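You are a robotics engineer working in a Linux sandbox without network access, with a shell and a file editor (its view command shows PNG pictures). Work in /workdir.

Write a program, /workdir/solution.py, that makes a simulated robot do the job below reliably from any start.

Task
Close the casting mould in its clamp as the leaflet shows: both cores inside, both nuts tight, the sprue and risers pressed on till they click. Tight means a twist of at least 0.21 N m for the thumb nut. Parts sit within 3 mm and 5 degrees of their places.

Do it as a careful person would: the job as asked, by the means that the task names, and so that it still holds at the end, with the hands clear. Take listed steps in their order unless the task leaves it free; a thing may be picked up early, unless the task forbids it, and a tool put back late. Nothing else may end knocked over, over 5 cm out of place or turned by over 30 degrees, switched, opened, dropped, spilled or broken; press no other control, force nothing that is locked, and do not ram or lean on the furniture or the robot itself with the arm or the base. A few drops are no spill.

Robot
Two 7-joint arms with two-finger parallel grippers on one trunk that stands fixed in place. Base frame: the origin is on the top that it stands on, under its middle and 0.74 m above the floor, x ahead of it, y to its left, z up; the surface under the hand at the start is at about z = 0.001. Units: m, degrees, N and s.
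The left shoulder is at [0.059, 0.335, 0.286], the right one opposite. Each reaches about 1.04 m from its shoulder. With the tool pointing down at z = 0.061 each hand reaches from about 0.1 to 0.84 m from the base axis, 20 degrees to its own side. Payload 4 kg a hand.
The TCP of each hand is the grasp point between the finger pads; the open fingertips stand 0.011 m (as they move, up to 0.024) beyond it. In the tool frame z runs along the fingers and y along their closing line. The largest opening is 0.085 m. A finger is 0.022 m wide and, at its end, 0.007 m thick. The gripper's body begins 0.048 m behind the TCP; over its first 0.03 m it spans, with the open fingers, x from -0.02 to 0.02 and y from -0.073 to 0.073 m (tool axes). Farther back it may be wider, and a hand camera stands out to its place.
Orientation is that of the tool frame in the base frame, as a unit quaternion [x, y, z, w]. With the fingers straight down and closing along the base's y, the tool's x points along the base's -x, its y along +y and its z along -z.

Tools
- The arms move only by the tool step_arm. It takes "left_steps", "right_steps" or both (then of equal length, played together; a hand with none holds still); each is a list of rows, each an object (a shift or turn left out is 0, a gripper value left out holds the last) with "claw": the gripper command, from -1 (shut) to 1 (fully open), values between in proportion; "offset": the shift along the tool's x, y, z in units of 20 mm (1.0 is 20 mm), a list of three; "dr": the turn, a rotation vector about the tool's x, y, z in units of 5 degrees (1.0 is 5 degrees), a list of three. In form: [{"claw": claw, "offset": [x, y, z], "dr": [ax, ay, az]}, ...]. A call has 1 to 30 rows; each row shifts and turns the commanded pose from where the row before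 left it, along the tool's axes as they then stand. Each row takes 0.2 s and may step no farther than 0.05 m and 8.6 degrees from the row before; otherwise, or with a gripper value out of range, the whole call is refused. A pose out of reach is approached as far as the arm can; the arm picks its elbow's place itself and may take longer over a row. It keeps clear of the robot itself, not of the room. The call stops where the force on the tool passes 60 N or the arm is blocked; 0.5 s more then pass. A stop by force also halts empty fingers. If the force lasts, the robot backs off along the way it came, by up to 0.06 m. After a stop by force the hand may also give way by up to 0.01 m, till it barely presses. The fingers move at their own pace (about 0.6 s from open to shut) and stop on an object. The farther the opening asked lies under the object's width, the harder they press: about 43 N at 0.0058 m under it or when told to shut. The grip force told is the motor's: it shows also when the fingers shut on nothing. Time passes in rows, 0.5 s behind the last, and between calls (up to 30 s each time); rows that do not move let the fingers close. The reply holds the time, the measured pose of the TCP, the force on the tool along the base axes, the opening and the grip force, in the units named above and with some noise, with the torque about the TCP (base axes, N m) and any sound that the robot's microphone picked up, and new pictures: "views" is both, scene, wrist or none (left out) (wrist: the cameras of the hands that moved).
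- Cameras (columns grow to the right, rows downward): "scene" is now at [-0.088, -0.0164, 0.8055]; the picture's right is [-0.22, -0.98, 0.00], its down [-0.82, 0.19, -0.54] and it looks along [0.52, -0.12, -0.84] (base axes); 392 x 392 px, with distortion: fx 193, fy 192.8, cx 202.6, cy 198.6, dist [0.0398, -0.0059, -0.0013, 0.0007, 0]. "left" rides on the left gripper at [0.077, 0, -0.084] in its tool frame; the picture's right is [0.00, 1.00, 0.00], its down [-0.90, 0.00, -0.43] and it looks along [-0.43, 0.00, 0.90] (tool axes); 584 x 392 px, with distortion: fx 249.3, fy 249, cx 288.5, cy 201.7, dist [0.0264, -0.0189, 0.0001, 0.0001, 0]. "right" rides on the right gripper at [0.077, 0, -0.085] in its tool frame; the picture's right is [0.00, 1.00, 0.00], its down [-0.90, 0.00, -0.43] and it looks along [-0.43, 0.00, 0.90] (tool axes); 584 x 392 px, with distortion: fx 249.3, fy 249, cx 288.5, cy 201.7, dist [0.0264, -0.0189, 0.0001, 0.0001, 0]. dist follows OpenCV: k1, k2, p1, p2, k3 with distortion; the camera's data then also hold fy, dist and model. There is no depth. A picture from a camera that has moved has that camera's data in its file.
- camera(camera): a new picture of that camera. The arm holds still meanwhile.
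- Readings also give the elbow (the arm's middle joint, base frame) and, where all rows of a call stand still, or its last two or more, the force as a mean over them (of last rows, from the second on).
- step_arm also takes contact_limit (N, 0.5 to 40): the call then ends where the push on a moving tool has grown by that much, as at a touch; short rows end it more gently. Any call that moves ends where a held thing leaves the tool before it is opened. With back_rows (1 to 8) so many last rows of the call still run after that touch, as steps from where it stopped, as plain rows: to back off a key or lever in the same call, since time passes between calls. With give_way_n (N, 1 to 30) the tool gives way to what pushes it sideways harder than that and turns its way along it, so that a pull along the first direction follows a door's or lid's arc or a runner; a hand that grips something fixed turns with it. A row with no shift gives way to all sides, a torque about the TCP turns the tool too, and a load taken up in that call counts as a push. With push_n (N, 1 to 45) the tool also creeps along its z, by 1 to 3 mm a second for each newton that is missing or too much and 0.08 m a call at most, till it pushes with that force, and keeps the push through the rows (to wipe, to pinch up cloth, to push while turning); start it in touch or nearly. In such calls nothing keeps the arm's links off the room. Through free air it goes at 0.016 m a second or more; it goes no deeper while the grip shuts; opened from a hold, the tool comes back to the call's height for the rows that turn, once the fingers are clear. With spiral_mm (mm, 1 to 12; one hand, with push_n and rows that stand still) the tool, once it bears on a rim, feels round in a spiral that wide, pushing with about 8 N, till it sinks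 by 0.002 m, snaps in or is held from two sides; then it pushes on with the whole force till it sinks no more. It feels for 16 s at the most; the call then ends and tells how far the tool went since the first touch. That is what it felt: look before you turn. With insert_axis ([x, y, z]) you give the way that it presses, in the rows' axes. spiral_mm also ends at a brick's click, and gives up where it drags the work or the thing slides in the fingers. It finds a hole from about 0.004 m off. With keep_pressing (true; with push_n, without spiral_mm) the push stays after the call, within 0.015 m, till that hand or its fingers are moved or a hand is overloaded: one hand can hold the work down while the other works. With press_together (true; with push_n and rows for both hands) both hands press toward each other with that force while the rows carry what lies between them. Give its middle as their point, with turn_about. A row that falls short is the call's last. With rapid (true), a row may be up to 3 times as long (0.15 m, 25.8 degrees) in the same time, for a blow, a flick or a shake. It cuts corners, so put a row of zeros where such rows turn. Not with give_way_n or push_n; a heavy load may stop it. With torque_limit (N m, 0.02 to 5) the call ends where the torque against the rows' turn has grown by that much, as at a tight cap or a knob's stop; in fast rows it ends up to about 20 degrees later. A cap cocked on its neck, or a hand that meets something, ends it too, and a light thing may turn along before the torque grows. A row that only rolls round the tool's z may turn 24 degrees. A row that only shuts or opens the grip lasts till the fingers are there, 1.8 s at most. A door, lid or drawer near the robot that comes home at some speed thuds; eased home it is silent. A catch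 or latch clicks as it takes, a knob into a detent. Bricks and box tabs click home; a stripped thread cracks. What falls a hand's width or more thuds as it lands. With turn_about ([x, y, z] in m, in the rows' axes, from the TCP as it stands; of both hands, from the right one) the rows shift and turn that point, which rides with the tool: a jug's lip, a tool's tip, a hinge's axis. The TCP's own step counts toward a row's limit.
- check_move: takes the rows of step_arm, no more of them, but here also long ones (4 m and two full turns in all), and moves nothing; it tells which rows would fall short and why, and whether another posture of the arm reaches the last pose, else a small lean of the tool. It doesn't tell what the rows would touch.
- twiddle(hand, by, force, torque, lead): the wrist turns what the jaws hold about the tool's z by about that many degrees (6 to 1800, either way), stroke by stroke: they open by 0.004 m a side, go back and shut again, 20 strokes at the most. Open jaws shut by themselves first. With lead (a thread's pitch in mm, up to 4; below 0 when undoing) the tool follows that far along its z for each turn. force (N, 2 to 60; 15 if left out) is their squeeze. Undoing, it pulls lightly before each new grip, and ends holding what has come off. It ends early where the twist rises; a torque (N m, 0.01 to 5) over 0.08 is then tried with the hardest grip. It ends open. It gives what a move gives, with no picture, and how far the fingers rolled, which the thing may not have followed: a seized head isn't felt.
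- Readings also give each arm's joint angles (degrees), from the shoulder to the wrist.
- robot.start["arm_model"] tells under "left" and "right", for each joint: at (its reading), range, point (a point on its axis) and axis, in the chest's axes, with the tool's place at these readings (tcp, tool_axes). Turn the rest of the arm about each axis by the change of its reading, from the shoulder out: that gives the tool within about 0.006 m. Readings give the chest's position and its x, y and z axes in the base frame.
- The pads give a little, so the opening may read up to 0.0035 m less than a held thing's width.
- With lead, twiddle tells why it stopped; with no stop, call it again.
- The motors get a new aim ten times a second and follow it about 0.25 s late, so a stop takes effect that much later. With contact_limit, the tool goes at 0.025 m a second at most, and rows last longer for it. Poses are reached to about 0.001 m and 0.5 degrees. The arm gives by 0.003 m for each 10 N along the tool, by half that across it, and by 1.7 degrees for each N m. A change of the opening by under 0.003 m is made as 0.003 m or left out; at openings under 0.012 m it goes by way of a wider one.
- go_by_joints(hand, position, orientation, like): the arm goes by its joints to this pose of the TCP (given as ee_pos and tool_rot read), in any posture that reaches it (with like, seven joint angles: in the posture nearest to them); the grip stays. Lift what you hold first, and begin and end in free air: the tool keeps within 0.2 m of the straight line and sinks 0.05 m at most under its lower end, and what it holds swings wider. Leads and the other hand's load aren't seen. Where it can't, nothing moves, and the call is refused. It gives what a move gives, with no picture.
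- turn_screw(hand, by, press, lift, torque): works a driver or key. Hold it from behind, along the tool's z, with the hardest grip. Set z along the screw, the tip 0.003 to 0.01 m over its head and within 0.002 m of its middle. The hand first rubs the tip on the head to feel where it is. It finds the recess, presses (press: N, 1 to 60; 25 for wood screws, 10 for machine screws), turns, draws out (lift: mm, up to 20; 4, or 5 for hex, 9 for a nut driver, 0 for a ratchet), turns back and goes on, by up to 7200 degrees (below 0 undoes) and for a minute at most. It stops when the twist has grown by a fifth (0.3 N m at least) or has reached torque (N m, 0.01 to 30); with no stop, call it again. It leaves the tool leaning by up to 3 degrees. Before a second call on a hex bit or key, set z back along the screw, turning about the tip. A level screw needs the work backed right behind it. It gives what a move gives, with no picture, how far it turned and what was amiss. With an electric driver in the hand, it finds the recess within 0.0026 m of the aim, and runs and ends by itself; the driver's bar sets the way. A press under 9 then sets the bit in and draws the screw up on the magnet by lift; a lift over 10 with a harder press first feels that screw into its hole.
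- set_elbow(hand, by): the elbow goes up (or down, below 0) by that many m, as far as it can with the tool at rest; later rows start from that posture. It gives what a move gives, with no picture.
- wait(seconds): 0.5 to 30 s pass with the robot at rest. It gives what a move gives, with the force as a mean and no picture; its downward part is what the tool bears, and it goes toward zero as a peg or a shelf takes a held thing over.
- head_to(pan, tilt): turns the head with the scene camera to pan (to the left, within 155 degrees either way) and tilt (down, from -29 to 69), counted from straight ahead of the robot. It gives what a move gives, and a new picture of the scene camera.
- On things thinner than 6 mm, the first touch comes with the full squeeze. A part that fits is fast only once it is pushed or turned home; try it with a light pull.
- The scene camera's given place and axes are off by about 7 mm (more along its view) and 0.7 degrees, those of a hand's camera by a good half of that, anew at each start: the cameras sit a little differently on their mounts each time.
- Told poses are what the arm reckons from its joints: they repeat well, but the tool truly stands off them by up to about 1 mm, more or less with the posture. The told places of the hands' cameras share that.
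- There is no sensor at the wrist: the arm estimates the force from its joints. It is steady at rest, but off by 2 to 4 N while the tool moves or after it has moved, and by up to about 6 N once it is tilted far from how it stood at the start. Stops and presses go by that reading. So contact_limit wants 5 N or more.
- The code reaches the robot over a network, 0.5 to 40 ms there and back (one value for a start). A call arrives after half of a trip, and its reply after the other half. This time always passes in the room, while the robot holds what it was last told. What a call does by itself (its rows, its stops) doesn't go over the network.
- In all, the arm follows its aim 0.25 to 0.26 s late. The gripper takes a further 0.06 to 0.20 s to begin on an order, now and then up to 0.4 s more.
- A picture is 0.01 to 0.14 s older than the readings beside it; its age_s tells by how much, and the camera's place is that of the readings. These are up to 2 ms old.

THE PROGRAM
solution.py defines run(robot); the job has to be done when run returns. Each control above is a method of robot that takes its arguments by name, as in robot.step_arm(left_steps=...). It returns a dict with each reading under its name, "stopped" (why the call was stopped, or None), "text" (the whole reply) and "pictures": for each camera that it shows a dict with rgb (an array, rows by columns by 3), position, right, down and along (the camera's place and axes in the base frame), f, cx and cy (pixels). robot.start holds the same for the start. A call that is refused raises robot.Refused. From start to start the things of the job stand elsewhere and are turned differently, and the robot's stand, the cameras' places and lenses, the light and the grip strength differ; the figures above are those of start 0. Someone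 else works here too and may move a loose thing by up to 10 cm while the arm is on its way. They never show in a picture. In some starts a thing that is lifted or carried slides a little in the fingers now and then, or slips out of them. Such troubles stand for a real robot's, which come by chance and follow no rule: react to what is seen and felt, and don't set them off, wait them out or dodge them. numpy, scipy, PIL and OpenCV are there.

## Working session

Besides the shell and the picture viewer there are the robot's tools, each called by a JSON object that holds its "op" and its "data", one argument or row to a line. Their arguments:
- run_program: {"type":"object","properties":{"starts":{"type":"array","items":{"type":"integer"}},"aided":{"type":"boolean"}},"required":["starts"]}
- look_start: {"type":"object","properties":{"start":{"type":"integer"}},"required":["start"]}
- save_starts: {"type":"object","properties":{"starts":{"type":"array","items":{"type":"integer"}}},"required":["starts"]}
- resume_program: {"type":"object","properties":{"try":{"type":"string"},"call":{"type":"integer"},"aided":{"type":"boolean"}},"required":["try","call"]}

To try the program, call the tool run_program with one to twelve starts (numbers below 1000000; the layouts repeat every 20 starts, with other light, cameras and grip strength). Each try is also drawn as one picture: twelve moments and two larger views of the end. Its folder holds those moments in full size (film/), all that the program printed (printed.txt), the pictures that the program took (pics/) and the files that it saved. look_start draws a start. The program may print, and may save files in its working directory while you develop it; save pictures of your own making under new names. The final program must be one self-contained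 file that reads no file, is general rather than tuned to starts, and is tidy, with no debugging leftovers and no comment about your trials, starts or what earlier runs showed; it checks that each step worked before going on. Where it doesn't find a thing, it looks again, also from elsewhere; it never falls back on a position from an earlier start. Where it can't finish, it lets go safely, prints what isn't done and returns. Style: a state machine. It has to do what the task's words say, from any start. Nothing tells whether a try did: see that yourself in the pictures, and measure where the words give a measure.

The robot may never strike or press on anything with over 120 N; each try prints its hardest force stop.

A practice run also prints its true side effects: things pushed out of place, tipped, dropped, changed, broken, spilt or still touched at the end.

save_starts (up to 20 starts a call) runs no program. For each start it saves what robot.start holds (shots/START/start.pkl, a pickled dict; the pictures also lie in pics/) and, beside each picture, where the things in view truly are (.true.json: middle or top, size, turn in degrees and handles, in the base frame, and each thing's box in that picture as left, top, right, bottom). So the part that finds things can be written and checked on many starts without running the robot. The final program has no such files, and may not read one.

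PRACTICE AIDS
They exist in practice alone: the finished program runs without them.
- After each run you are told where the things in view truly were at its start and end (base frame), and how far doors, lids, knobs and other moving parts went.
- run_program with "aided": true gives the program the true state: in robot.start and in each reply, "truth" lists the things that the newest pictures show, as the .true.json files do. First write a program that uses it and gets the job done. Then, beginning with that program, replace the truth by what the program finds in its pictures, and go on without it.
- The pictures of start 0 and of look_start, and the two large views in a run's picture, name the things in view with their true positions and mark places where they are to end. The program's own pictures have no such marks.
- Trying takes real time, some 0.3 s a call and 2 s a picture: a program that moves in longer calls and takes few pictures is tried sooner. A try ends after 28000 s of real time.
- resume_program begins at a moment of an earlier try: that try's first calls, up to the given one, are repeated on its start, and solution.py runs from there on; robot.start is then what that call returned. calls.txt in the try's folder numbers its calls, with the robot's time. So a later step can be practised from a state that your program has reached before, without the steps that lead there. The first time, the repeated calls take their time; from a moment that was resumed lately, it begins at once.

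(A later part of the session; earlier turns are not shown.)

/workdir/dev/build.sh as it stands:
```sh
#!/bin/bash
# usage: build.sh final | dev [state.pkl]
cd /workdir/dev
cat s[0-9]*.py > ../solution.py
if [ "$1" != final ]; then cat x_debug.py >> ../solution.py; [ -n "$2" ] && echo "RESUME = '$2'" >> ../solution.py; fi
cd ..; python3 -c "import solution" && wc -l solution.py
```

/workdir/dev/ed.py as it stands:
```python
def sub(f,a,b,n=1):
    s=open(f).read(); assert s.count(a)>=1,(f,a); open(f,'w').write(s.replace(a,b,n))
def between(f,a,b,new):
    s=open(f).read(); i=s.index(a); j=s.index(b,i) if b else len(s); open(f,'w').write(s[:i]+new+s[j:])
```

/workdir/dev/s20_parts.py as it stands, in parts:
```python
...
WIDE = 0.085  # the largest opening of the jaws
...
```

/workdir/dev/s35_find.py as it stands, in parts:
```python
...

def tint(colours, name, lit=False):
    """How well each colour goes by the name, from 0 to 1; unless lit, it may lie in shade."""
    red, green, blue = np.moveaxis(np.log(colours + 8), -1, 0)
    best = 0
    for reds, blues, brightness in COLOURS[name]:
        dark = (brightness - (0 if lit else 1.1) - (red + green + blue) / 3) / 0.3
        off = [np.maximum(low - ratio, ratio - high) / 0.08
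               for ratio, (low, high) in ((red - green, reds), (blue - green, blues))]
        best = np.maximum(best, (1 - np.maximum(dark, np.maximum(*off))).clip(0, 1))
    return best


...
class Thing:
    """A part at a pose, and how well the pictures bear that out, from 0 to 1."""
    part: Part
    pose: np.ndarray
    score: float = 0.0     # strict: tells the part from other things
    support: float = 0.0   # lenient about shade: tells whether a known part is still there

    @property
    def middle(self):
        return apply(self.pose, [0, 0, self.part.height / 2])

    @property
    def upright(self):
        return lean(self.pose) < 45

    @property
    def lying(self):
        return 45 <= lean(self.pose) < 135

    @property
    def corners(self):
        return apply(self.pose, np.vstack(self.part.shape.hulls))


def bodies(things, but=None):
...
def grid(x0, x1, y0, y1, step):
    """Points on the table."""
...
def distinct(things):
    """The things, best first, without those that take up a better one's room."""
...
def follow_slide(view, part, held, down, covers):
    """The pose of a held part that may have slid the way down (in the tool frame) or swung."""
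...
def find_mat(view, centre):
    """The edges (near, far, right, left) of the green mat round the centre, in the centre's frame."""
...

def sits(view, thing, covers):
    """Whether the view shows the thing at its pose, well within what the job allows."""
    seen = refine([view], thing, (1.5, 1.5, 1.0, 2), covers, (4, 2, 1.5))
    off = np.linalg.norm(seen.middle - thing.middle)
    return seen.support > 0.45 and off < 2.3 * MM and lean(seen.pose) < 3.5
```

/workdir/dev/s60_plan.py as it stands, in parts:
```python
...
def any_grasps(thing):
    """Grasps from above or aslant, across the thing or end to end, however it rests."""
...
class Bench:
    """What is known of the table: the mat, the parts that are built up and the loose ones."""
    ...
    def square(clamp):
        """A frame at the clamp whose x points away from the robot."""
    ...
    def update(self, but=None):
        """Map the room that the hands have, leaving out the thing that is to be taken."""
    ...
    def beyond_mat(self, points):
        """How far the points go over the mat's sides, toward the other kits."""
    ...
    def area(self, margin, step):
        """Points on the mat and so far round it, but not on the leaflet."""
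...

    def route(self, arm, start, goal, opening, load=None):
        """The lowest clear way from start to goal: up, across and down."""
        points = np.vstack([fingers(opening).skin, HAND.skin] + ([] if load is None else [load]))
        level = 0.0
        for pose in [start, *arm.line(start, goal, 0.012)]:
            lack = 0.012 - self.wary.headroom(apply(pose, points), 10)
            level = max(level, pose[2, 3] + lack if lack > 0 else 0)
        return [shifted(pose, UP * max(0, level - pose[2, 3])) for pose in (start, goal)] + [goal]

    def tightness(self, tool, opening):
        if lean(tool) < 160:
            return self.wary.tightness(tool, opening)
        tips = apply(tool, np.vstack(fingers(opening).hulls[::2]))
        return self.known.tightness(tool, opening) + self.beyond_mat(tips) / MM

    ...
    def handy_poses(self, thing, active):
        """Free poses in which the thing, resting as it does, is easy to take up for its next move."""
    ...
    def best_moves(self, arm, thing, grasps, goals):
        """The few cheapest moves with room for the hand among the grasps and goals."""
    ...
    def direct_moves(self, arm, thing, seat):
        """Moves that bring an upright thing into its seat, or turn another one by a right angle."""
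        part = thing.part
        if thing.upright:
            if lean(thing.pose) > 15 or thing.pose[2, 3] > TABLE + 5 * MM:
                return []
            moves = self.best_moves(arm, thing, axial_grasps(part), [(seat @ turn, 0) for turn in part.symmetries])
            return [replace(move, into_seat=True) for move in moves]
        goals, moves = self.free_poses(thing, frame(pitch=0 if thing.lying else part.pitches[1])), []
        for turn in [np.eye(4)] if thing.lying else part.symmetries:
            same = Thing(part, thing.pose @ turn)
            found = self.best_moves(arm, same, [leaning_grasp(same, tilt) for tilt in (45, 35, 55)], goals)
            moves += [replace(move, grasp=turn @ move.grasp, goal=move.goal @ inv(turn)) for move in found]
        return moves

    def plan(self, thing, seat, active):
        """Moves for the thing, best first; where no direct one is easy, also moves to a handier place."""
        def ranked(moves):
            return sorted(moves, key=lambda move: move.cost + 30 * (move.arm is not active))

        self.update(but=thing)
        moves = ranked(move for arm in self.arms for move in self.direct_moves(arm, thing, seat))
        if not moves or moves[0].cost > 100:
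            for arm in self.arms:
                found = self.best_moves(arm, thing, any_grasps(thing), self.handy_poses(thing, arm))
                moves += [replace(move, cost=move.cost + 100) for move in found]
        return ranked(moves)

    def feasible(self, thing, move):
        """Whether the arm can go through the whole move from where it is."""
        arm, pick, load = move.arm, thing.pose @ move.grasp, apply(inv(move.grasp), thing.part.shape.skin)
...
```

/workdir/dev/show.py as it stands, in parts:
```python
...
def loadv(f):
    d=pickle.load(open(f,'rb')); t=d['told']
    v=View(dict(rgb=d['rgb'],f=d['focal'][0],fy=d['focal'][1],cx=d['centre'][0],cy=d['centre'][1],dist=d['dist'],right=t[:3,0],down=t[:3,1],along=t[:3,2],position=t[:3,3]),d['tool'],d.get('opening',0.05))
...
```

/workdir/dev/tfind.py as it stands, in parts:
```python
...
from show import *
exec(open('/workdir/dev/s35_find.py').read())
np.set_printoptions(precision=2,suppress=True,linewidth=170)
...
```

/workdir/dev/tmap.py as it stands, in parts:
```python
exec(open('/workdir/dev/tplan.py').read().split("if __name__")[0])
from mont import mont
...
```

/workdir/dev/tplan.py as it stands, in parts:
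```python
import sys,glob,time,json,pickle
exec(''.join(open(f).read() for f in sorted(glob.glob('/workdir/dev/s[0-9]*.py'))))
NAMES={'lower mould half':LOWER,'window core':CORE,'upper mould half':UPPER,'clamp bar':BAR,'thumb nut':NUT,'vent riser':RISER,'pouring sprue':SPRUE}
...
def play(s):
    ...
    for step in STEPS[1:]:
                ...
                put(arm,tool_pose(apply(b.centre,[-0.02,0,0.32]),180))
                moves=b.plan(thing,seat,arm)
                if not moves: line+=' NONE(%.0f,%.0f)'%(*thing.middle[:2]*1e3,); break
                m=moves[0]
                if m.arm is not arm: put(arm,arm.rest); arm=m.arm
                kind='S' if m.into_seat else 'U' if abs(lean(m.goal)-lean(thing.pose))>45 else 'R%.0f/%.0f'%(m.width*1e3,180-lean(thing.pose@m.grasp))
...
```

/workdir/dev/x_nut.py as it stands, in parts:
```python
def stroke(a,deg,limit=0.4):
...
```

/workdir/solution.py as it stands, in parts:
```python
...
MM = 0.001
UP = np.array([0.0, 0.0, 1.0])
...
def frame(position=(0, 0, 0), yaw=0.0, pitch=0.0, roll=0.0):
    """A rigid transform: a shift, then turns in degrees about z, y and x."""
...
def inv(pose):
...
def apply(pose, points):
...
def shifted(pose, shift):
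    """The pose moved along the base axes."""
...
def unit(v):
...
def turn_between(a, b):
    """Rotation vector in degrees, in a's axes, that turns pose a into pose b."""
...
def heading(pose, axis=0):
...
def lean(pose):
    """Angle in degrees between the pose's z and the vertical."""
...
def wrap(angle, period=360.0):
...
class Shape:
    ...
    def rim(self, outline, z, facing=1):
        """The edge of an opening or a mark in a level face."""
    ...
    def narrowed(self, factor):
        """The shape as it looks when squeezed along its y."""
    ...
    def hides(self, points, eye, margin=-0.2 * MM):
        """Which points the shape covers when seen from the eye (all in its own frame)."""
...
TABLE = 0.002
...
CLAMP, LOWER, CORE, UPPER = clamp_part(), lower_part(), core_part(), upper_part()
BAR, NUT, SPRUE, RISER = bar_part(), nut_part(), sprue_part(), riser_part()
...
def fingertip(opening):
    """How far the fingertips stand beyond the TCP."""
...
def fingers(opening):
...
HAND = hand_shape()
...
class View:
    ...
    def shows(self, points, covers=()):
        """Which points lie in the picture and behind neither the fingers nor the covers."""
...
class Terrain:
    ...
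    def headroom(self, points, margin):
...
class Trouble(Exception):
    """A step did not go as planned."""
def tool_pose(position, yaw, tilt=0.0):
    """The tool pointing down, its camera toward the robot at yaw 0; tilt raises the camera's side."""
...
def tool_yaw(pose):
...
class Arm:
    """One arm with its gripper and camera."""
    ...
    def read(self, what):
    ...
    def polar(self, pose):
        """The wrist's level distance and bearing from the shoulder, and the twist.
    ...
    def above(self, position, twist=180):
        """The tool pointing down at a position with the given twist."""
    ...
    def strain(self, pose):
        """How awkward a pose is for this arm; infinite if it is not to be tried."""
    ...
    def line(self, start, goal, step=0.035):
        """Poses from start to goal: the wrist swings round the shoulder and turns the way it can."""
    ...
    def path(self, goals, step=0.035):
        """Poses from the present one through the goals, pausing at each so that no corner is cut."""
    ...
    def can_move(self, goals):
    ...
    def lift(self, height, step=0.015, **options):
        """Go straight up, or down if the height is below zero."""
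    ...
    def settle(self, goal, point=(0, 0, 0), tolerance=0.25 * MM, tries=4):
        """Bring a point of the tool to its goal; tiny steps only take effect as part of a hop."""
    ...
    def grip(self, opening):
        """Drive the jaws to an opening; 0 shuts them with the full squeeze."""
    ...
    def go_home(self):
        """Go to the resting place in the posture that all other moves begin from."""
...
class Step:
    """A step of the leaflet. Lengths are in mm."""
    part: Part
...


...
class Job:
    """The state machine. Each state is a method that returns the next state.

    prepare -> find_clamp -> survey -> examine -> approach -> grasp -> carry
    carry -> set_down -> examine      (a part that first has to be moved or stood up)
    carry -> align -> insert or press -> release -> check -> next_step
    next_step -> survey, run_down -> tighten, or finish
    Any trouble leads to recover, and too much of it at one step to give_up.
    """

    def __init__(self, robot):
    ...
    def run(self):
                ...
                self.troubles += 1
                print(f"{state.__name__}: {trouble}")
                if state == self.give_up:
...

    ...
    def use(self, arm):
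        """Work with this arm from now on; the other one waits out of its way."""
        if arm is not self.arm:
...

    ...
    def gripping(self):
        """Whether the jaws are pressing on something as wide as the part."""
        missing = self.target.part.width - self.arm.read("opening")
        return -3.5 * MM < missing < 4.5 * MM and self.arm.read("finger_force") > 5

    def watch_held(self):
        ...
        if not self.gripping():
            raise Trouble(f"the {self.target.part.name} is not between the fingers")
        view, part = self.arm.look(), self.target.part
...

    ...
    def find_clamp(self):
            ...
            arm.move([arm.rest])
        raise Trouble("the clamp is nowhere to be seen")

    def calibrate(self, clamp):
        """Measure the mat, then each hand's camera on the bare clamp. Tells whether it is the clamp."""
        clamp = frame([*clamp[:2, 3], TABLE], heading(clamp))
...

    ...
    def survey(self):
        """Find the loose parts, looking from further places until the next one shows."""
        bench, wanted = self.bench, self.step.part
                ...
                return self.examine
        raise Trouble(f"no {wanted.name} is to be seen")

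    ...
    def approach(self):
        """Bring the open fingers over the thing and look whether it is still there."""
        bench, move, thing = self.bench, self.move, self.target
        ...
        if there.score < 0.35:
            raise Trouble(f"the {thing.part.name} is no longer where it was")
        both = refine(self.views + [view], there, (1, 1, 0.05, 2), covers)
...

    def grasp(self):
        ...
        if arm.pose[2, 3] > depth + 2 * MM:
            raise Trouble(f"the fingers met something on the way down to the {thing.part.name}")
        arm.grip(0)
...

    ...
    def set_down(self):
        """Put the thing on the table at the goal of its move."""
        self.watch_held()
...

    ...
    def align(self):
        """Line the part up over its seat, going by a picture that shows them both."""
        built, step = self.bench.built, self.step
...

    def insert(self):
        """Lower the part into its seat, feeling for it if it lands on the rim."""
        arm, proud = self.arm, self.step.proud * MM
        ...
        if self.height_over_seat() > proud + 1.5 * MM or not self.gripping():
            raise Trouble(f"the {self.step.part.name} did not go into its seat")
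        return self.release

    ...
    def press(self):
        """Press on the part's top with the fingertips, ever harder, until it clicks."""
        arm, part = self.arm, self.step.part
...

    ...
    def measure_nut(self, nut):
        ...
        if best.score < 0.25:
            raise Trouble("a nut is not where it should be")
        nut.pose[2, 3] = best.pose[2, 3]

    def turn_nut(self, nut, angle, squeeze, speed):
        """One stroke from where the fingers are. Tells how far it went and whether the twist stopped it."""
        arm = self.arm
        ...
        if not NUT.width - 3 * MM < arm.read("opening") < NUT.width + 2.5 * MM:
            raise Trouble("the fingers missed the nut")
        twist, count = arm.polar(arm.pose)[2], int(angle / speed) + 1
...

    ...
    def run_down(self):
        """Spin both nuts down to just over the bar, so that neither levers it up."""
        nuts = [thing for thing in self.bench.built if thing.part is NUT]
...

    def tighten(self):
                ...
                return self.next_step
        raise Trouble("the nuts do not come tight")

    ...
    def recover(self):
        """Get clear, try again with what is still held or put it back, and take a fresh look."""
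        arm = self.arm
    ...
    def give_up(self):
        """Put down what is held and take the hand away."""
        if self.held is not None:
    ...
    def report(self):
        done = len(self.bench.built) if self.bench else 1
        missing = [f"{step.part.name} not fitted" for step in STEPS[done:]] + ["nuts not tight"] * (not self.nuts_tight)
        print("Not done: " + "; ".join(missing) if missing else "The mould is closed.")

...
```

```bash
cd /workdir/dev && cat > /tmp/e1.py <<'EOF'
import sys; sys.path.insert(0,'/workdir/dev')
from ed import *
f='/workdir/dev/s60_plan.py'
between(f,'    def route(self','    def tightness(self, tool, opening):\n        if lean', '''    def raised(self, pose, opening, load=None):
        """The pose, lifted as far as it takes to keep the hand and its load well clear."""
        points = np.vstack([fingers(opening).skin, HAND.skin] + ([] if load is None else [load]))
        return shifted(pose, UP * max(0, 0.012 - self.wary.headroom(apply(pose, points), 10)))

    def route(self, arm, start, goal, opening, load=None):
        """The lowest clear way from start to goal: up, across and down."""
        level = 0.0
        for pose in [start, *arm.line(start, goal, 0.012)]:
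            height = self.raised(pose, opening, load)[2, 3]
            level = max(level, height if height > pose[2, 3] else 0)
        return [shifted(pose, UP * max(0, level - pose[2, 3])) for pose in (start, goal)] + [goal]

    def vantages(self, arm, thing, twist):
        """Poses for a close look at the thing: best where nothing hides it and near the twist."""
        def cost(pose):
            eye = (pose @ arm.mount)[:3, 3]
            hidden = [shape.hides(apply(inv(at), thing.corners), apply(inv(at), eye))
                      for shape, at in bodies(self.built + self.loose, thing)]
            return (arm.strain(pose) + abs(wrap(arm.polar(pose)[2] - twist)) / 3
                    + 200 * np.any(hidden, axis=0).mean() + 500 * pose[2, 3])

        poses = [arm.above(thing.middle + UP * 0.07, each) @ frame([-0.045, 0, 0]) for each in range(45, 316, 30)]
        return sorted((self.raised(pose, WIDE) for pose in poses), key=cost)

''')
between(f,'    def plan(self','    def feasible', '''    def plan(self, thing, seat, active):
        """Yield moves for the thing, best first; after the easy direct ones, also moves to a handier place."""
        def ranked(moves):
            return sorted(moves, key=lambda move: move.cost + 30 * (move.arm is not active))

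        self.update(but=thing)
        moves = [] if seat is None else [move for arm in self.arms for move in self.direct_moves(arm, thing, seat)]
        yield from ranked(move for move in moves if move.cost <= 100)
        moves = [move for move in moves if move.cost > 100]
        for arm in self.arms:
            found = self.best_moves(arm, thing, any_grasps(thing), self.handy_poses(thing, arm))
            moves += [replace(move, cost=move.cost + 100) for move in found]
        yield from ranked(moves)

''')
f='/workdir/dev/s35_find.py'
between(f,'def sits(',None,'''def sits(views, thing, covers):
    """Whether the views show the thing at its pose, well within what the job allows."""
    seen = refine(views, thing, (1.5, 1.5, 1.0, 2), covers, (4, 2, 1.5))
    off = np.linalg.norm(seen.middle - thing.middle)
    return seen.support > SURE and off < 2.3 * MM and lean(seen.pose) < 3.5
''')
sub(f,'''

def tint(''','''SURE = 0.45  # the support from which a part counts as being there


def tint(''')
EOF
python3 /tmp/e1.py
cat > s70_job.py <<'EOF'


# ---------------------------------------------------------------- the job

@dataclass
class Step:
    """A step of the leaflet. Lengths are in mm."""
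    part: Part
    base: int          # the earlier step whose part carries it; 0 is the clamp
    seat: tuple        # its foot in that part's frame
    entry: float       # how far over the seat it first meets something
    proud: float = 0   # how far over the seat it stops until it is screwed or pressed home
    clicks: bool = False

    def seat_on(self, base):
        return base.pose @ frame(np.array(self.seat) * MM)


STEPS = [
    None,
    Step(LOWER, 0, (0, 0, 10), 6),
    Step(CORE, 1, (12, 0, 12), 6),
    Step(CORE, 1, (-12, 0, 12), 6),
    Step(UPPER, 1, (0, 0, 19.5), 12),
    Step(BAR, 0, (0, 0, 58), 23.3),
    Step(NUT, 0, (58, 0, 68), 13.3, 8),
    Step(NUT, 0, (-58, 0, 68), 13.3, 8),
    Step(SPRUE, 5, (0, 0, 10), 8, 1, True),
    Step(RISER, 5, (27, 0, 10), 7, 1, True),
    Step(RISER, 5, (-27, 0, 10), 7, 1, True),
]
PITCH = 1.25 * MM
TIGHT = 0.35       # N m at which the tightening stops, well over the 0.21 that is asked
MAX_TROUBLES = 12  # at one step
MAX_PLANS = 20     # at one step


class Job:
    """The state machine. Each state is a method that returns the next state.

    prepare -> find_clamp -> next_step
    next_step -> survey, or run_down -> tighten -> next_step, or finish
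    survey -> examine -> choose -> approach -> grasp -> carry
    carry -> set_down -> examine      (a part that first has to be moved or stood up)
    carry -> align -> insert -> release [-> press] -> check -> next_step
    Any trouble leads to recover, and too much of it at one step to give_up.
    """

    def __init__(self, robot):
        self.robot = robot
        readings = dict(robot.start)
        self.arms = [Arm(robot, readings, name) for name in ("left", "right")]
        self.arm = self.arms[0]
        self.bench = None
        self.target = None      # the loose thing being worked on
        self.move = None        # what is to be done with it
        self.views = []         # close views of it
        self.held = None        # its pose in the tool frame while it is held
        self.doubted = []       # places where what the survey saw could not be found or taken
        self.nuts_tight = False
        self.troubles = self.plans = 0

    def run(self):
        state = self.prepare
        while state:
            try:
                state = state()
            except (Trouble, self.robot.Refused) as trouble:
                self.troubles += 1
                print(f"{state.__name__}: {trouble}")
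                if state == self.give_up:
                    break
                state = self.recover if self.troubles < MAX_TROUBLES else self.give_up
        self.report()

    # ------------------------------------------------------------ helpers

    @property
    def step(self):
        return STEPS[len(self.bench.built)]

    @property
    def seat(self):
        return self.step.seat_on(self.bench.built[self.step.base])

    def step_done(self):
        self.bench.update()
        self.troubles, self.plans, self.doubted = 0, 0, []
        return self.next_step

    def doubts(self, thing):
        return sum(np.linalg.norm(thing.middle - place) < 0.02 for place in self.doubted)

    def moves(self, thing):
        return self.bench.plan(thing, self.seat if thing.part is self.step.part else None, self.arm)

    def travel(self, goal):
        load = None if self.held is None else apply(self.held, self.target.part.shape.skin)
        self.arm.move(self.bench.route(self.arm, self.arm.pose, goal, self.arm.read("opening"), load))

    def use(self, arm):
        """Work with this arm from now on; the other one waits out of its way."""
        if arm is not self.arm:
            self.travel(self.arm.rest)
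            self.arm = arm

    def look_from(self, poses_for, first):
        """Take a picture from the first pose that an arm can reach; None if there is none."""
        self.bench.update()
        for arm in sorted(self.arms, key=lambda arm: arm is not first):
            for pose in [pose for pose in poses_for(arm) if arm.strain(pose) < np.inf][:4]:
                self.use(arm)
                way = self.bench.route(arm, arm.pose, pose, arm.read("opening"))
                if arm.can_move(way):
                    arm.move(way)
                    arm.grip(WIDE)
                    return arm.look()
        return None

    def gripping(self):
        """Whether the jaws are pressing on something as wide as the part."""
        missing = self.move.width - self.arm.read("opening")
        return -3.5 * MM < missing < 4.5 * MM and self.arm.read("finger_force") > 5

    def check_grip(self):
        if not self.gripping():
            raise Trouble(f"the {self.target.part.name} is not between the fingers")

    def squeezed(self):
        """The held part as it looks between the jaws."""
        part = self.target.part
        if part.soft and self.move.width < part.width + 2 * MM:
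            return replace(part, shape=part.shape.narrowed(self.arm.read("opening") / part.width))
        return part

    def watch_held(self):
        """Look whether the part has slid in the fingers."""
        self.check_grip()
        view = self.arm.look()
        down = -unit(view.tool[2, :3] + (self.target.pose @ self.move.grasp)[2, :3])
        self.held = follow_slide(view, self.squeezed(), self.held, down, bodies(self.bench.built))
        return view

    def height_over_seat(self):
        return (self.arm.pose @ self.held)[2, 3] - self.seat[2, 3]

    def let_go(self):
        self.arm.grip(self.move.width + 9 * MM)
        self.held = None

    def put_back(self):
        """Carry the held part back to where it was taken, to take it afresh."""
        self.move = replace(self.move, goal=self.target.pose, into_seat=False)
        return self.carry

    # ------------------------------------------------------------ states: getting one's bearings

    def prepare(self):
        for arm in self.arms:
            arm.grip(WIDE)
            arm.go_home()
        return self.find_clamp

    def find_clamp(self):
        for arm, x, y in zip(self.arms * 3, (0.33, 0.33, 0.3, 0.3, 0.4, 0.4), (0, 0, 0.15, -0.15, 0.1, -0.1)):
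            self.arm = arm
            arm.move([tool_pose([x, y, 0.33], 180)])
            found = distinct(search(arm.look(), CLAMP, grid(x - 0.18, x + 0.18, y - 0.3, y + 0.3, 4 * MM)))
            for clamp in found[:2]:
                if clamp.score > 0.2 and self.calibrate(clamp.pose):
                    return self.step_done()
            self.arm.go_home()
        raise Trouble("the clamp is nowhere to be seen")

    def calibrate(self, clamp):
        """Measure the mat, then each hand's camera on the bare clamp. Tells whether it is the clamp."""
        clamp = frame([*clamp[:2, 3], TABLE], heading(clamp))
        self.arm.move([tool_pose(clamp[:3, 3] + [-0.02, 0, 0.32], 180)])
        edges = find_mat(self.arm.look(), Bench.square(clamp))
        if edges is None:
            return False
        self.bench, first = Bench(self.arms, clamp, edges), self.arm
        for arm in sorted(self.arms, key=lambda arm: arm is not first):
            self.use(arm)
            views = []
            for twist, height in ((50, 0.15), (135, 0.12), (225, 0.15), (310, 0.12))[::-arm.side]:
                self.travel(arm.above(clamp[:3, 3] + UP * height, twist) @ frame([-0.02, 0, 0]))
                views.append(arm.look())
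            mount, seen, support = fit_mount(views, clamp)
            if support < 0.5:
                self.bench = None
                return False
            clamp = seen if arm is first else clamp
            arm.mount, arm.offset = mount, arm.offset + clamp[:3, 3] - seen[:3, 3]
        self.bench = Bench(self.arms, clamp, edges)
        return True

    def next_step(self):
        built = self.bench.built
        if not self.nuts_tight and sum(thing.part is NUT for thing in built) == 2:
            return self.run_down
        return self.survey if len(built) < len(STEPS) else self.finish

    def survey(self):
        """Find the loose parts, looking from further places until the next one shows."""
        bench, wanted, found = self.bench, self.step.part, []
        needed = [step.part for step in STEPS[len(bench.built):]]
        vantages = [(-0.02, 0, 0.32, 180), (-0.04, 0.16, 0.22, 180), (-0.04, -0.16, 0.22, 180),
                    (0.03, 0.16, 0.22, 90), (0.03, -0.16, 0.22, 270), (-0.1, 0, 0.22, 180),
                    (0, 0.3, 0.25, 180), (0, -0.3, 0.25, 180)]
        for number, (x, y, z, yaw) in enumerate(vantages):
            poses = [tool_pose(apply(bench.centre, [x, y, z]), yaw + turn) for turn in (0, 30, -30)]
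            view = self.look_from(lambda arm: poses,
                                  min(self.arms, key=lambda arm: arm.strain(poses[0]) + 40 * (arm is not self.arm)))
            if view is None:
                continue
            places = bench.places(bench.area(0.16 if number else 0.05, 3 * MM))
            for part in dict.fromkeys(needed):
                for thing in search(view, part, places, bodies(bench.built)):
                    thing.score -= 4 * bench.beyond_mat(thing.middle) + 0.2 * (self.doubts(thing) + thing.aloft)
                    found.append(thing)
            found = distinct(found)
            bench.loose = [thing for thing in found if thing.score > 0.25]
            choices = [thing for thing in bench.loose if self.hemmed_in(thing)]
            choices += [thing for thing in found if thing.part is wanted and thing.score > 0.5 - 0.08 * number]
            if choices:
                self.target = choices[0]
                return self.examine
        raise Trouble(f"no {wanted.name} is to be seen")

    def hemmed_in(self, thing):
        """Whether a later part lies so near the clamp that it should be moved before the mould is in the way."""
        built = self.bench.built[:1]
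        near = np.abs(apply(inv(built[0].pose), thing.middle)[:2]) < [0.13, 0.09]
        if thing.part is self.step.part or thing.score < 0.5 or self.doubts(thing) or not near.all():
            return False
        *earlier, last = STEPS[1:max(n for n in range(1, len(STEPS)) if STEPS[n].part is thing.part) + 1]
        for step in earlier:
            built.append(Thing(step.part, step.seat_on(built[step.base])))
        later = copy(self.bench)
        later.built, later.loose = built, [thing]
        move = next(later.plan(thing, last.seat_on(built[last.base]), self.arm), None)
        return move is None or move.cost > 300

    def examine(self):
        """Make sure of the thing from close by, from the side on which it is likely to be taken."""
        bench, seen = self.bench, self.target
        move = next(self.moves(seen), None)
        arm = move.arm if move else min(self.arms, key=lambda arm: arm.strain(arm.above(seen.middle)))
        twist = (arm.polar(seen.pose @ move.grasp)[2] if move else 180) + 100 * self.doubts(seen)
        view = self.look_from(lambda arm: bench.vantages(arm, seen, twist), arm)
        places = bench.places(grid(-0.03, 0.03, -0.03, 0.03, 2 * MM) + seen.middle)
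        rivals = () if view is None else (NUT, SPRUE) if seen.part in (NUT, SPRUE) else (seen.part,)
        found = distinct([thing for part in rivals for thing in search(view, part, places, bodies(bench.built))])
        found = [thing for thing in found if thing.part is seen.part and thing.score > 0.5 - 0.1 * self.doubts(seen)]
        if not found:
            self.doubted.append(seen.middle)
            raise Trouble(f"no {seen.part.name} where one was expected")
        self.target, self.views = min(found, key=lambda thing: np.linalg.norm(thing.middle - seen.middle)), [view]
        bench.loose = [self.target] + [thing for thing in bench.loose
                                       if thing is not seen and len(distinct([thing, self.target])) == 2]
        return self.choose

    def choose(self):
        """Pick the best move that its arm can carry out."""
        self.plans += 1
        for move in self.moves(self.target) if self.plans < MAX_PLANS else ():
            self.use(move.arm)
            if self.bench.feasible(self.target, move):
                self.move = move
                return self.approach
        self.doubted.append(self.target.middle)
        raise Trouble(f"no way to take the {self.target.part.name}")

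    # ------------------------------------------------------------ states: taking and carrying

    def approach(self):
        """Bring the open fingers over the thing and look whether it is still there."""
        bench, move, thing = self.bench, self.move, self.target
        bench.update()
        self.arm.grip(move.opening)
        tool = thing.pose @ move.grasp
        rise = thing.corners[:, 2].max() + 0.01 - apply(tool, fingers(move.opening).skin)[:, 2].min()
        self.travel(shifted(tool, UP * rise))
        view, covers = self.arm.look(), bodies(bench.built + bench.loose, thing)
        there = refine([view], thing, (2, 0.5, 0.05, 3), covers, (5, 3, 1.5))
        self.views.append(view)
        level, free = (refine(self.views, there, spread, covers) for spread in ((1, 1, 0.05, 2), (2, 2, 6, 2)))
        best = free if free.support > level.support + 0.1 else level
        if best.support < 0.75 * there.support:
            best, self.views = there, [view]
        if best.support < SURE:
            raise Trouble(f"the {thing.part.name} is no longer where it was")
        before, thing.pose = thing.corners, best.pose
        if np.linalg.norm(thing.corners - before, axis=1).max() > 3 * MM:
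            return self.choose
        self.arm.settle(shifted(thing.pose @ move.grasp, UP * rise), tolerance=0.7 * MM, tries=2)
        return self.grasp

    def grasp(self):
        """Close the fingers on the thing and see how it sits in them while its height is still known."""
        arm, thing, grasp = self.arm, self.target, self.move.grasp
        depth = (thing.pose @ grasp)[2, 3]
        arm.lift(depth - arm.pose[2, 3], 5 * MM, contact_limit=9)
        if arm.pose[2, 3] > depth + 2 * MM:
            raise Trouble(f"the fingers met something on the way down to the {thing.part.name}")
        arm.grip(0)
        self.check_grip()
        self.bench.loose.remove(thing)
        self.bench.update()
        off = apply(inv(arm.pose), thing.middle) - apply(inv(thing.pose @ grasp), thing.middle)
        self.held = fit_held(arm.look(), self.squeezed(), shifted(inv(grasp), off * [1, 0, 1]),
                             [1, 0.7, 0.15, 0.15, 0.15, 0.3], bodies(self.bench.built + self.bench.loose))
        return self.carry

    def carry(self):
        self.arm.lift(0.015)
        self.check_grip()
        clearance = 0.012 + (self.step.entry * MM if self.move.into_seat else 0.004)
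        self.travel(shifted(self.move.goal @ inv(self.held), UP * clearance))
        return self.align if self.move.into_seat else self.set_down

    def set_down(self):
        """Put the thing on the table at the goal of its move."""
        self.watch_held()
        arm, thing = self.arm, Thing(self.target.part, self.move.goal)
        tool = thing.pose @ inv(self.held)
        arm.settle(shifted(tool, UP * 0.012), tolerance=1.5 * MM, tries=2)
        spare = apply(tool, fingers(self.move.width).skin)[:, 2].min() - TABLE - 0.5 * MM
        arm.lift(tool[2, 3] - min(spare, MM) - arm.pose[2, 3], 3 * MM, contact_limit=7)
        self.let_go()
        self.target = thing
        self.bench.loose.append(thing)
        return self.examine if thing.part is self.step.part else self.survey

    # ------------------------------------------------------------ states: fitting a part

    def align(self):
        """Line the part up over its seat, going by a picture that shows them both."""
        built, step = self.bench.built, self.step
        view = self.watch_held()
        if np.linalg.norm(turn_between(self.held, inv(self.move.grasp))) > 5:
            return self.put_back()
        base = built[step.base]
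        base = refine([view], base, (0.4, 0.1, 0.02, 0.4), bodies(built, base) + [(step.part.shape, view.tool @ self.held)])
        goal = step.seat_on(base) @ inv(self.seat) @ self.move.goal
        self.arm.settle(shifted(goal @ inv(self.held), UP * (step.entry + 3) * MM), self.held[:3, 3])
        return self.insert

    def insert(self):
        """Lower the part into its seat, feeling for it if it lands on the rim."""
        def too_high():
            return self.height_over_seat() > proud + 1.5 * MM

        arm, proud = self.arm, self.step.proud * MM
        arm.clicked = False
        arm.lift(proud - 4 * MM - self.height_over_seat(), 2 * MM, contact_limit=6)
        if too_high():
            self.watch_held()
        if too_high():
            arm.play([{}] * 3, push_n=10, spiral_mm=3)
        if too_high() or not self.gripping():
            raise Trouble(f"the {self.step.part.name} did not go into its seat")
        return self.release

    def release(self):
        self.let_go()
        top = self.seat[2, 3] + self.step.part.height + self.step.proud * MM
        self.arm.lift(top + 0.012 - self.arm.pose[2, 3] + fingertip(self.step.part.width), 0.01)
        return self.press if self.step.clicks and not self.arm.clicked else self.check

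    def press(self):
        """Press on the part's top with the fingertips, ever harder, until it clicks."""
        arm, part = self.arm, self.step.part
        opening = 14 * MM if part is SPRUE else 0
        aside = 0.1 * (self.seat - self.bench.built[self.step.base].pose)[:3, 3] * [1, 1, 0]
        top = arm.pose
        top[:3, 3] = self.seat[:3, 3] + aside + UP * (part.height + fingertip(opening))
        arm.grip(opening)
        arm.settle(shifted(top, UP * 8 * MM), tolerance=0.6 * MM, tries=2)
        arm.lift(-10 * MM, 2 * MM, contact_limit=6)
        if arm.pose[2, 3] < top[2, 3] + 4 * MM:
            for force in (15, 25, 35, 45):
                if not arm.clicked:
                    arm.play([{}] * 3, push_n=force)
            if not arm.clicked:
                arm.lift(-2.5 * MM, 0.5 * MM)
        arm.lift(0.02, 0.01)
        arm.grip(part.width + 9 * MM)
        return self.check

    def check(self):
        """See that the part sits where it should, from further sides if need be; if not, take it off again."""
        bench, step = self.bench, self.step
        raised = UP * step.proud * MM * (not step.clicks)
        placed, covers = Thing(step.part, shifted(self.move.goal, raised)), bodies(bench.built)
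        bench.loose.append(placed)
        views = [self.arm.look()]
        for twist in (110, 250, None):
            if (self.arm.clicked or not step.clicks) and (sits(views[-1:], placed, covers) or sits(views, placed, covers)):
                bench.loose.remove(placed)
                bench.built.append(Thing(step.part, shifted(self.seat, raised)))
                return self.step_done()
            if twist:
                views += filter(None, [self.look_from(lambda arm: bench.vantages(arm, placed, twist), self.arm)])
        seen = refine(views, placed, (4, 4, 10, 10), covers, (8, 5, 3, 1.5))
        if seen.support < SURE:
            raise Trouble(f"the {step.part.name} is not in its seat")
        print(f"check: the {step.part.name} is not home")
        placed.pose, self.target, self.views = seen.pose, placed, views
        return self.choose

    # ------------------------------------------------------------ states: the nuts

    @property
    def nuts(self):
        return [thing for thing in self.bench.built if thing.part is NUT]

    def over_nut(self, nut):
        """The tool at the nut, wound back for a stroke."""
        return self.arm.above(nut.pose[:3, 3] + UP * (NUT.tips + MM + fingertip(NUT.width)), 315)

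    def reach_nut(self, nut):
        self.bench.update()
        self.travel(shifted(self.over_nut(nut), UP * 0.02))
        self.arm.grip(NUT.width + 9 * MM)
        self.arm.settle(shifted(self.over_nut(nut), UP * 0.015), tolerance=0.5 * MM, tries=2)
        self.arm.lift(-0.015, 5 * MM, contact_limit=9)

    def nut_height(self, nut):
        """The nut's height as a picture tells it: good for a difference, less so in itself."""
        view, covers = self.arm.look(), bodies(self.bench.built, nut)
        tries = [refine([view], Thing(NUT, nut.pose @ frame(yaw=yaw)), (0.3, 3, 0.05, 10), covers, (5, 3, 2, 1.5))
                 for yaw in (0, 10, 20)]
        best = max(tries, key=lambda thing: thing.support)
        if best.support < SURE:
            raise Trouble("a nut is not where it should be")
        return best.pose[2, 3]

    def turn_nut(self, nut, angle, squeeze, speed):
        """One stroke from where the fingers are. Tells how far it went and whether the twist stopped it."""
        arm = self.arm
        arm.grip(NUT.width - squeeze)
        if not NUT.width - 3 * MM < arm.read("opening") < NUT.width + 2.5 * MM:
            raise Trouble("the fingers missed the nut")
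        twist, count = arm.polar(arm.pose)[2], int(angle / speed) + 1
        row = {"dr": [0, 0, angle / count / 5], "offset": [0, 0, PITCH * angle / count / 360 / 0.02]}
        stopped = arm.play([row] * count, torque_limit=TIGHT)["stopped"]
        turned = twist - arm.polar(arm.pose)[2]
        arm.grip(NUT.width + 9 * MM)
        nut.pose[2, 3] = max(nut.pose[2, 3] - PITCH * turned / 360, STEPS[6].seat_on(self.bench.built[0])[2, 3])
        return turned, "torque" in str(stopped)

    def wind_back(self, nut):
        back = 315 - self.arm.polar(self.arm.pose)[2]
        count = int(abs(back) / 23) + 1
        self.arm.play([{"dr": [0, 0, -back / count / 5]}] * count)
        self.arm.settle(self.over_nut(nut), tolerance=0.6 * MM, tries=2)

    def run_down(self):
        """Spin both nuts down to just over the bar, so that neither levers it up."""
        level = STEPS[6].seat_on(self.bench.built[0])[2, 3] + 1.1 * MM
        self.use(min(self.arms, key=lambda arm: max(arm.strain(arm.above(nut.middle)) for nut in self.nuts)
                     + 10 * (arm is not self.arm)))
        for nut in self.nuts[::-1]:
            if nut.pose[2, 3] < level + 0.1 * MM:
                continue
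            self.reach_nut(nut)
            reckoned, seen = nut.pose[2, 3], self.nut_height(nut)
            for _ in range(10):
                angle = min(270, 30 * round((nut.pose[2, 3] - level) / PITCH * 12))
                if angle > 0:
                    self.turn_nut(nut, angle, 3 * MM, 23)
                    self.wind_back(nut)
            sunk = seen - self.nut_height(nut)
            self.arm.lift(0.025)
            if sunk < reckoned - nut.pose[2, 3] - 2 * MM:
                nut.pose[2, 3] = reckoned - sunk
                raise Trouble("a nut did not follow its thread all the way")
        return self.tighten

    def tighten(self):
        """Turn the nuts by turns until both, one after the other, stand the twist without giving."""
        firm = 0
        for turn in range(30):
            nut = self.nuts[turn % 2]
            self.reach_nut(nut)
            turned, stopped = self.turn_nut(nut, 120, NUT.width, 10)
            again = 0
            if stopped:
                again, stopped = self.turn_nut(nut, 60, NUT.width, 5)
            self.arm.lift(0.025)
            firm = firm + 1 if stopped and again < 30 else 0
            if firm >= 2 and turned < 55:
                for nut in self.nuts:
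                    nut.pose[2, 3] = STEPS[6].seat_on(self.bench.built[0])[2, 3]
                self.nuts_tight = True
                return self.step_done()
        raise Trouble("the nuts do not come tight")

    # ------------------------------------------------------------ states: trouble and the end

    def recover(self):
        """Get clear, try again with what is still held or put it back, and take a fresh look."""
        arm = self.arm
        if self.bench is None:
            return self.prepare
        if self.held is not None and self.gripping():
            if self.move.into_seat:
                arm.lift(max(0, self.step.entry * MM - self.height_over_seat()))
            return self.carry if self.move.into_seat and self.troubles % 3 else self.put_back()
        self.held = None
        arm.grip(arm.read("opening") + 8 * MM)
        arm.lift(0.04)
        if self.troubles % 3 == 0:
            arm.go_home()
        return self.next_step

    def finish(self):
        self.travel(self.arm.rest)
        return None

    def give_up(self):
        """Put down what is held and take the hand away."""
        if self.held is not None:
            self.travel(shifted(self.target.pose @ inv(self.held), UP * 0.015))
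            self.arm.lift(-0.015, 3 * MM, contact_limit=8)
            self.held = None
        self.arm.grip(self.arm.read("opening") + 9 * MM)
        self.arm.lift(0.04)
        self.arm.go_home()
        return None

    def report(self):
        done = len(self.bench.built) if self.bench else 1
        missing = [f"{step.part.name} not fitted" for step in STEPS[done:]] + ["nuts not tight"] * (not self.nuts_tight)
        print("Not done: " + "; ".join(missing) if missing else "The mould is closed.")


def run(robot):
    Job(robot).run()
EOF
cat > /tmp/e2.py <<'EOF'
import sys; sys.path.insert(0,'/workdir/dev')
from ed import *
f='/workdir/dev/s35_find.py'
sub(f,'''    @property
    def corners(self):''','''    @property
    def aloft(self):
        return bool(self.corners[:, 2].min() > TABLE + 5 * MM)

    @property
    def corners(self):''')
f='/workdir/dev/s60_plan.py'
sub(f,'thing.pose[2, 3] > TABLE + 5 * MM','thing.aloft')
f='/workdir/dev/tplan.py'
sub(f,"moves=b.plan(thing,seat,arm)\n                if not moves:","m=next(b.plan(thing,seat,arm),None)\n                if not m:")
sub(f,"                m=moves[0]\n","")
f='/workdir/dev/show.py'
sub(f,"t=d['told']","t=d['camera']")
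EOF
python3 /tmp/e2.py
cat > x_debug.py <<'EOF'


# ================================================================ DEV ONLY
import pickle, time, os, traceback
np.set_printoptions(precision=2, suppress=True, linewidth=200)
DBG = dict(n=0, job=None, state='', last=None)
import builtins
_LOG = None
_TN = {'lower mould half': 'lower mould half', 'core': 'window core', 'upper mould half': 'upper mould half', 'clamp bar': 'clamp bar', 'thumb nut': 'thumb nut', 'riser': 'vent riser', 'sprue': 'pouring sprue'}
def _log(*a):
    global _LOG
    _LOG = _LOG or open('log.txt', 'w')
    builtins.print('%6.1f' % DBG['job'].arms[0].readings['t'], *a, file=_LOG, flush=True)
def print(*a):
    _log('!!', *a); builtins.print('%.0f' % DBG['job'].arms[0].readings['t'], *a)
def _pose(p):
    return '[%.1f %.1f %.1f] y%.1f l%.1f' % (*(p[:3, 3] * 1e3), wrap(tool_yaw(p)), lean(p))
def _true(view, part, pose):
    ts = [t for t in (getattr(view, 'truth', None) or []) if t['name'] == _TN.get(part.name)]
    if not ts: return ''
    m = Thing(part, pose).middle
    t = min(ts, key=lambda t: np.linalg.norm(np.array(t['centre']) - m))
    return 'TRUE-est %s tilt %s' % ((np.array(t['centre']) - m) * 1e3, t.get('tilt'))
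def _mark(view, part, pose):
    if hasattr(view, 'file'):
        view.items.append((part.name, pose)); _save(view)
def _save(v):
    pickle.dump(dict(rgb=v.rgb, focal=v.focal, centre=v.centre, dist=v.dist, camera=v.camera, tool=v.tool, opening=v.opening, items=v.items, truth=v.truth, built=v.built), open(v.file, 'wb'))
_look = Arm.look
def look(self):
    v = _look(self); v.file = 'v%03d_%s_%s.pkl' % (DBG['n'], DBG['state'], self.name[0]); DBG['n'] += 1
    v.items = []; v.built = [(t.part.name, t.pose) for t in DBG['job'].bench.built] if DBG['job'].bench else []; v.opening = self.read('opening'); v.truth = self.readings.get('truth'); _save(v); DBG['last'] = v; return v
Arm.look = look
_call = Arm.call
def call(self, method, **kw):
    r = _call(self, method, **kw)
    opts = {k: v for k, v in kw.items() if k in ('contact_limit', 'push_n', 'spiral_mm', 'torque_limit', 'give_way_n')}
    extra = [l[:200] for l in r['text'].split('\n') if not l.startswith(('left_', 'right_', 'chest', 'head', 't:', 'truth')) and 'joints allow' not in l] if method != 'camera' else []
    if opts or r['stopped'] or r.get('heard'):
        _log('     ', opts, _pose(self.pose), 'F', self.read('force'), 'T', self.read('ft_torque'), 'op', self.read('opening'), self.read('finger_force'), r.get('heard') or '', ' | '.join(e.split('; the commanded')[0] for e in extra))
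        if r.get('heard') and 'snap' not in str(r['heard']): print('heard', r['heard'], DBG['state'])
    return r
Arm.call = call
_can = Arm.can_move
def can(self, goals):
    ok = _can(self, goals)
    if not ok: _log('    cannot', self.name[0], _pose(goals[-1]))
    return ok
Arm.can_move = can
def _held(name, f):
    def g(view, part, held, *a, **k):
        outer = not DBG.get('inheld'); DBG['inheld'] = True
        h = f(view, part, held, *a, **k)
        if outer:
            DBG['inheld'] = False; _mark(view, part, view.tool @ h)
            _log('    ' + name, h[:3, 3] * 1e3, 'change', (h[:3, 3] - held[:3, 3]) * 1e3, turn_between(np.eye(4), h @ inv(held)), view.file[:4], _true(view, part, view.tool @ h))
            if name == 'slide' and np.linalg.norm(h[:3, 3] - held[:3, 3]) > 1.5 * MM: print('slide', part.name, np.round((h[:3, 3] - held[:3, 3]) * 1e3, 1), view.file[:4])
        return h
    return g
fit_held = _held('held', fit_held); follow_slide = _held('slide', follow_slide)
_refine = refine
def refine(views, thing, spread, *a, **k):
    r = _refine(views, thing, spread, *a, **k)
    if not DBG.get('quiet'):
        _log('    fit%d %s %.2f/%.2f' % (len(views), thing.part.name[:5], r.score, r.support), _pose(r.pose), 'moved', (r.middle - thing.middle) * 1e3, views[-1].file[:4], _true(views[-1], thing.part, r.pose)); _mark(views[-1], thing.part, r.pose)
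    return r
_search = search
def search(*a, **k):
    DBG['quiet'] = True; r = _search(*a, **k); DBG['quiet'] = False; return r
_fit_mount = fit_mount
def fit_mount(views, clamp):
    r = _fit_mount(views, clamp); _log('    mount', r[0][:3, 3] * 1e3, turn_between(views[0].mount, r[0]), _pose(r[1]), '%.2f' % r[2]); return r
def _dump(j):
    b = j.bench
    pickle.dump(dict(mounts=[a.mount for a in j.arms], offsets=[a.offset for a in j.arms], arm=j.arms.index(j.arm), edges=(b.near, b.far, b.right, b.left), built=[(t.part.name, t.pose) for t in b.built], tight=j.nuts_tight), open('state_%07.1f.pkl' % j.arms[0].readings['t'], 'wb'))
def _restore(j, f):
    d = pickle.load(open(f, 'rb')); P = {p.name: p for p in (CLAMP, LOWER, CORE, UPPER, BAR, NUT, SPRUE, RISER)}
    for a, m, o in zip(j.arms, d['mounts'], d['offsets']): a.mount, a.offset = m, o
    j.arm = j.arms[d['arm']]; j.bench = Bench(j.arms, d['built'][0][1], d['edges']); j.bench.built = [Thing(P[n], p) for n, p in d['built']]; j.bench.update(); j.nuts_tight = d['tight']
def _wrap(name):
    f = getattr(Job, name)
    def g(self):
        DBG['state'] = name; t0 = time.process_time()
        if name == 'next_step': _dump(self)
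        else: _log(name, self.arm.name[0], self.step.part.name if self.bench and len(self.bench.built) < len(STEPS) else '')
        r = f(self)
        if name == 'find_clamp': _log('    mat', np.array([self.bench.near, self.bench.far, self.bench.right, self.bench.left]) * 1e3)
        if name == 'survey':
            _log('    loose', ', '.join('%s %.2f (%.0f %.0f) l%.0f' % (t.part.name[:5], t.score, *t.middle[:2] * 1e3, lean(t.pose)) for t in self.bench.loose), 'cpu %.1f' % (time.process_time() - t0), DBG['last'].file[:4])
            for t in self.bench.loose: _mark(DBG['last'], t.part, t.pose)
        if name == 'examine':
            _mark(DBG['last'], self.target.part, self.target.pose)
            _log('    target %s %.2f' % (self.target.part.name[:5], self.target.score), _pose(self.target.pose), 'cpu %.1f' % (time.process_time() - t0), DBG['last'].file[:4], _true(DBG['last'], self.target.part, self.target.pose))
        if name == 'choose':
            m = self.move
            _log('    plan', m.arm.name[0], 'cost %.0f op %.0f' % (m.cost, m.opening * 1e3), 'tw %.0f>%.0f' % (m.arm.polar(self.target.pose @ m.grasp)[2], m.arm.polar(m.goal @ m.grasp)[2]), 'tilt %.0f' % (180 - lean(self.target.pose @ m.grasp)), 'seat' if m.into_seat else _pose(m.goal), 'cpu %.1f' % (time.process_time() - t0))
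        if name in ('insert',): _log('    over seat %.2f' % (self.height_over_seat() * 1e3))
        return r
    g.__name__ = name; setattr(Job, name, g)
for _n in 'prepare find_clamp next_step survey examine choose approach grasp carry set_down align insert press release check run_down tighten recover finish give_up'.split():
    _wrap(_n)
RESUME = None
def run(robot):
    j = DBG['job'] = Job(robot)
    if RESUME:
        _restore(j, RESUME); j.prepare = j.next_step
    j.run()
EOF
cd /workdir; dev/build.sh dev; python3 -m pyflakes solution.py 2>&1 | head; (python3 dev/tplan.py 0 1 2 3 4 5 6 7 8 9 > /tmp/p1.txt & python3 dev/tplan.py 10 11 12 13 14 15 16 17 18 19 > /tmp/p2.txt; wait); cat /tmp/p1.txt /tmp/p2.txt
```

```text
1714 solution.py
python3.13: No module named pyflakes
0 lo rS:30 |co rS:64 |co rS:79 |up rS:27 |cl rS:26 |th lS:29 |th lS:8 |sp lR29/20:167 lU:47 lS:18 |ri lR13/0:184 lU:48 lS:37 |ri lR13/0:181 lU:48 lS:36 cpu 6
1 lo rS:116 |co rS:38 |co |up rS:43 |cl lS:53 |th rS:51 |th rS:41 |sp rR29/0:186 lU:40 lS:35 |ri lR13/0:177 lU:51 lS:33 |ri lR13/0:150 lU:51 lS:27 cpu 6
2 lo rS:65 |co rS:90 |co rS:42 |up rS:18 |cl lS:42 |th lS:14 |th lS:40 |sp lR29/0:172 lU:47 lS:18 |ri lR35/0:202 lU:48 lS:37 |ri lR35/0:194 lU:48 lS:36 cpu 6
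3 lo rS:35 |co rS:81 |co rS:25 |up rS:14 |cl rS:24 |th lS:40 |th lS:9 |sp lR29/0:161 lU:47 lS:18 |ri lR35/0:201 lU:48 lS:37 |ri lR35/20:377 rU:53 rS:42 cpu 6
4 lo rS:55 |co rS:33 |co rS:29 |up rS:65 |cl rS:44 |th rS:32 |th rS:18 |sp rR29/0:223 lU:41 lS:22 |ri lR13/0:130 lU:50 rS:57 |ri rR35/0:234 rU:62 rS:37 cpu 5
5 lo rS:37 |co rS:10 |co rS:39 |up lS:6 |cl lS:35 |th lS:3 |th lS:4 |sp lU:57 lS:12 |ri lR13/0:166 lU:46 lS:28 |ri lR35/0:178 lU:39 lS:27 cpu 6
6 lo rS:35 |co rS:19 |co rS:28 |up rS:19 |cl lS:37 |th rS:45 |th rS:8 |sp rR29/0:189 rU:47 rS:14 |ri rR13/0:215 lU:60 lS:30 |ri rR13/0:214 lU:56 lS:35 cpu 6
7 lo rS:16 |co rS:11 |co |up rS:82 |cl lS:59 |th lS:9 |th rS:12 |sp lU:92 lS:11 |ri lR13/0:196 lU:49 lS:28 |ri lR13/0:217 lU:49 lS:33 cpu 5
8 lo rS:35 |co rS:12 |co rS:25 |up rS:15 |cl lS:45 |th lS:4 |th lS:16 |sp rR29/0:163 lU:45 lS:6 |ri rR13/0:135 rU:36 rS:30 |ri NONE(439,-75) cpu 5
9 lo rS:36 |co rS:22 |co rS:26 |up lS:8 |cl lS:30 |th lS:17 |th lS:6 |sp rU:116 rS:4 |ri lU:49 lS:41 |ri lR13/0:150 lU:40 lS:28 cpu 6
10 lo rS:48 |co rS:19 |co rS:26 |up rS:38 |cl lS:57 |th lS:24 |th lS:15 |sp lR40/0:242 rU:43 rS:17 |ri rR13/0:172 rU:45 rS:29 |ri rR13/0:187 rU:45 rS:30 cpu 7
11 lo rS:31 |co rS:9 |co rS:49 |up rS:86 |cl lS:46 |th lS:14 |th lS:5 |sp lR29/0:135 lU:37 lS:12 |ri lR13/0:191 lU:39 lS:28 |ri lR13/0:141 lU:39 lS:28 cpu 7
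12 lo rS:81 |co rS:12 |co rS:28 |up rS:26 |cl rS:16 |th lS:32 |th lS:29 |sp lR29/0:168 lU:47 lS:17 |ri rR35/0:226 rU:58 rS:41 |ri rR13/0:174 lU:44 lS:36 cpu 6
13 lo rS:37 |co rS:16 |co rS:25 |up rS:39 |cl rS:32 |th lS:60 |th lS:17 |sp rR29/0:165 lU:42 lS:17 |ri rR13/0:190 rU:58 rS:41 |ri rR13/0:206 rU:68 rS:41 cpu 6
14 lo rS:23 |co rS:25 |co rS:35 |up rS:34 |cl lS:82 |th lS:22 |th lS:44 |sp lR40/0:214 lU:45 lS:10 |ri lR13/0:206 lU:49 lS:28 |ri cpu 4
15 lo rS:87 |co rS:15 |co rS:38 |up rS:37 |cl rS:32 |th rS:26 |th rS:6 |sp rR29/0:184 rU:63 rS:12 |ri lR13/0:199 lU:54 rS:46 |ri lR13/0:200 lU:54 rS:43 cpu 6
16 lo rS:32 |co rS:19 |co rS:55 |up rS:60 |cl lS:52 |th lS:26 |th lS:23 |sp lR29/0:157 lU:45 lS:22 |ri lR13/0:203 lU:50 rS:57 |ri rR13/15:277 rU:62 rS:36 cpu 6
17 lo rS:55 |co rS:14 |co rS:46 |up rS:46 |cl rS:64 |th rS:12 |th rS:8 |sp rR29/0:175 lU:37 lS:22 |ri lR13/0:161 lU:49 lS:44 |ri lR35/0:237 lU:49 lS:43 cpu 6
18 lo rS:72 |co rS:38 |co rS:59 |up lS:23 |cl lS:33 |th rS:26 |th rS:5 |sp rR29/0:166 lU:34 lS:12 |ri lR13/0:195 lU:39 lS:28 |ri lR13/15:303 lU:46 lS:27 cpu 6
19 lo rS:42 |co rS:26 |co |up rS:50 |cl rS:38 |th rS:5 |th rS:11 |sp lU:68 lS:15 |ri lR13/0:163 lU:39 lS:30 |ri lR35/0:202 lU:39 lS:29 cpu 6
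```

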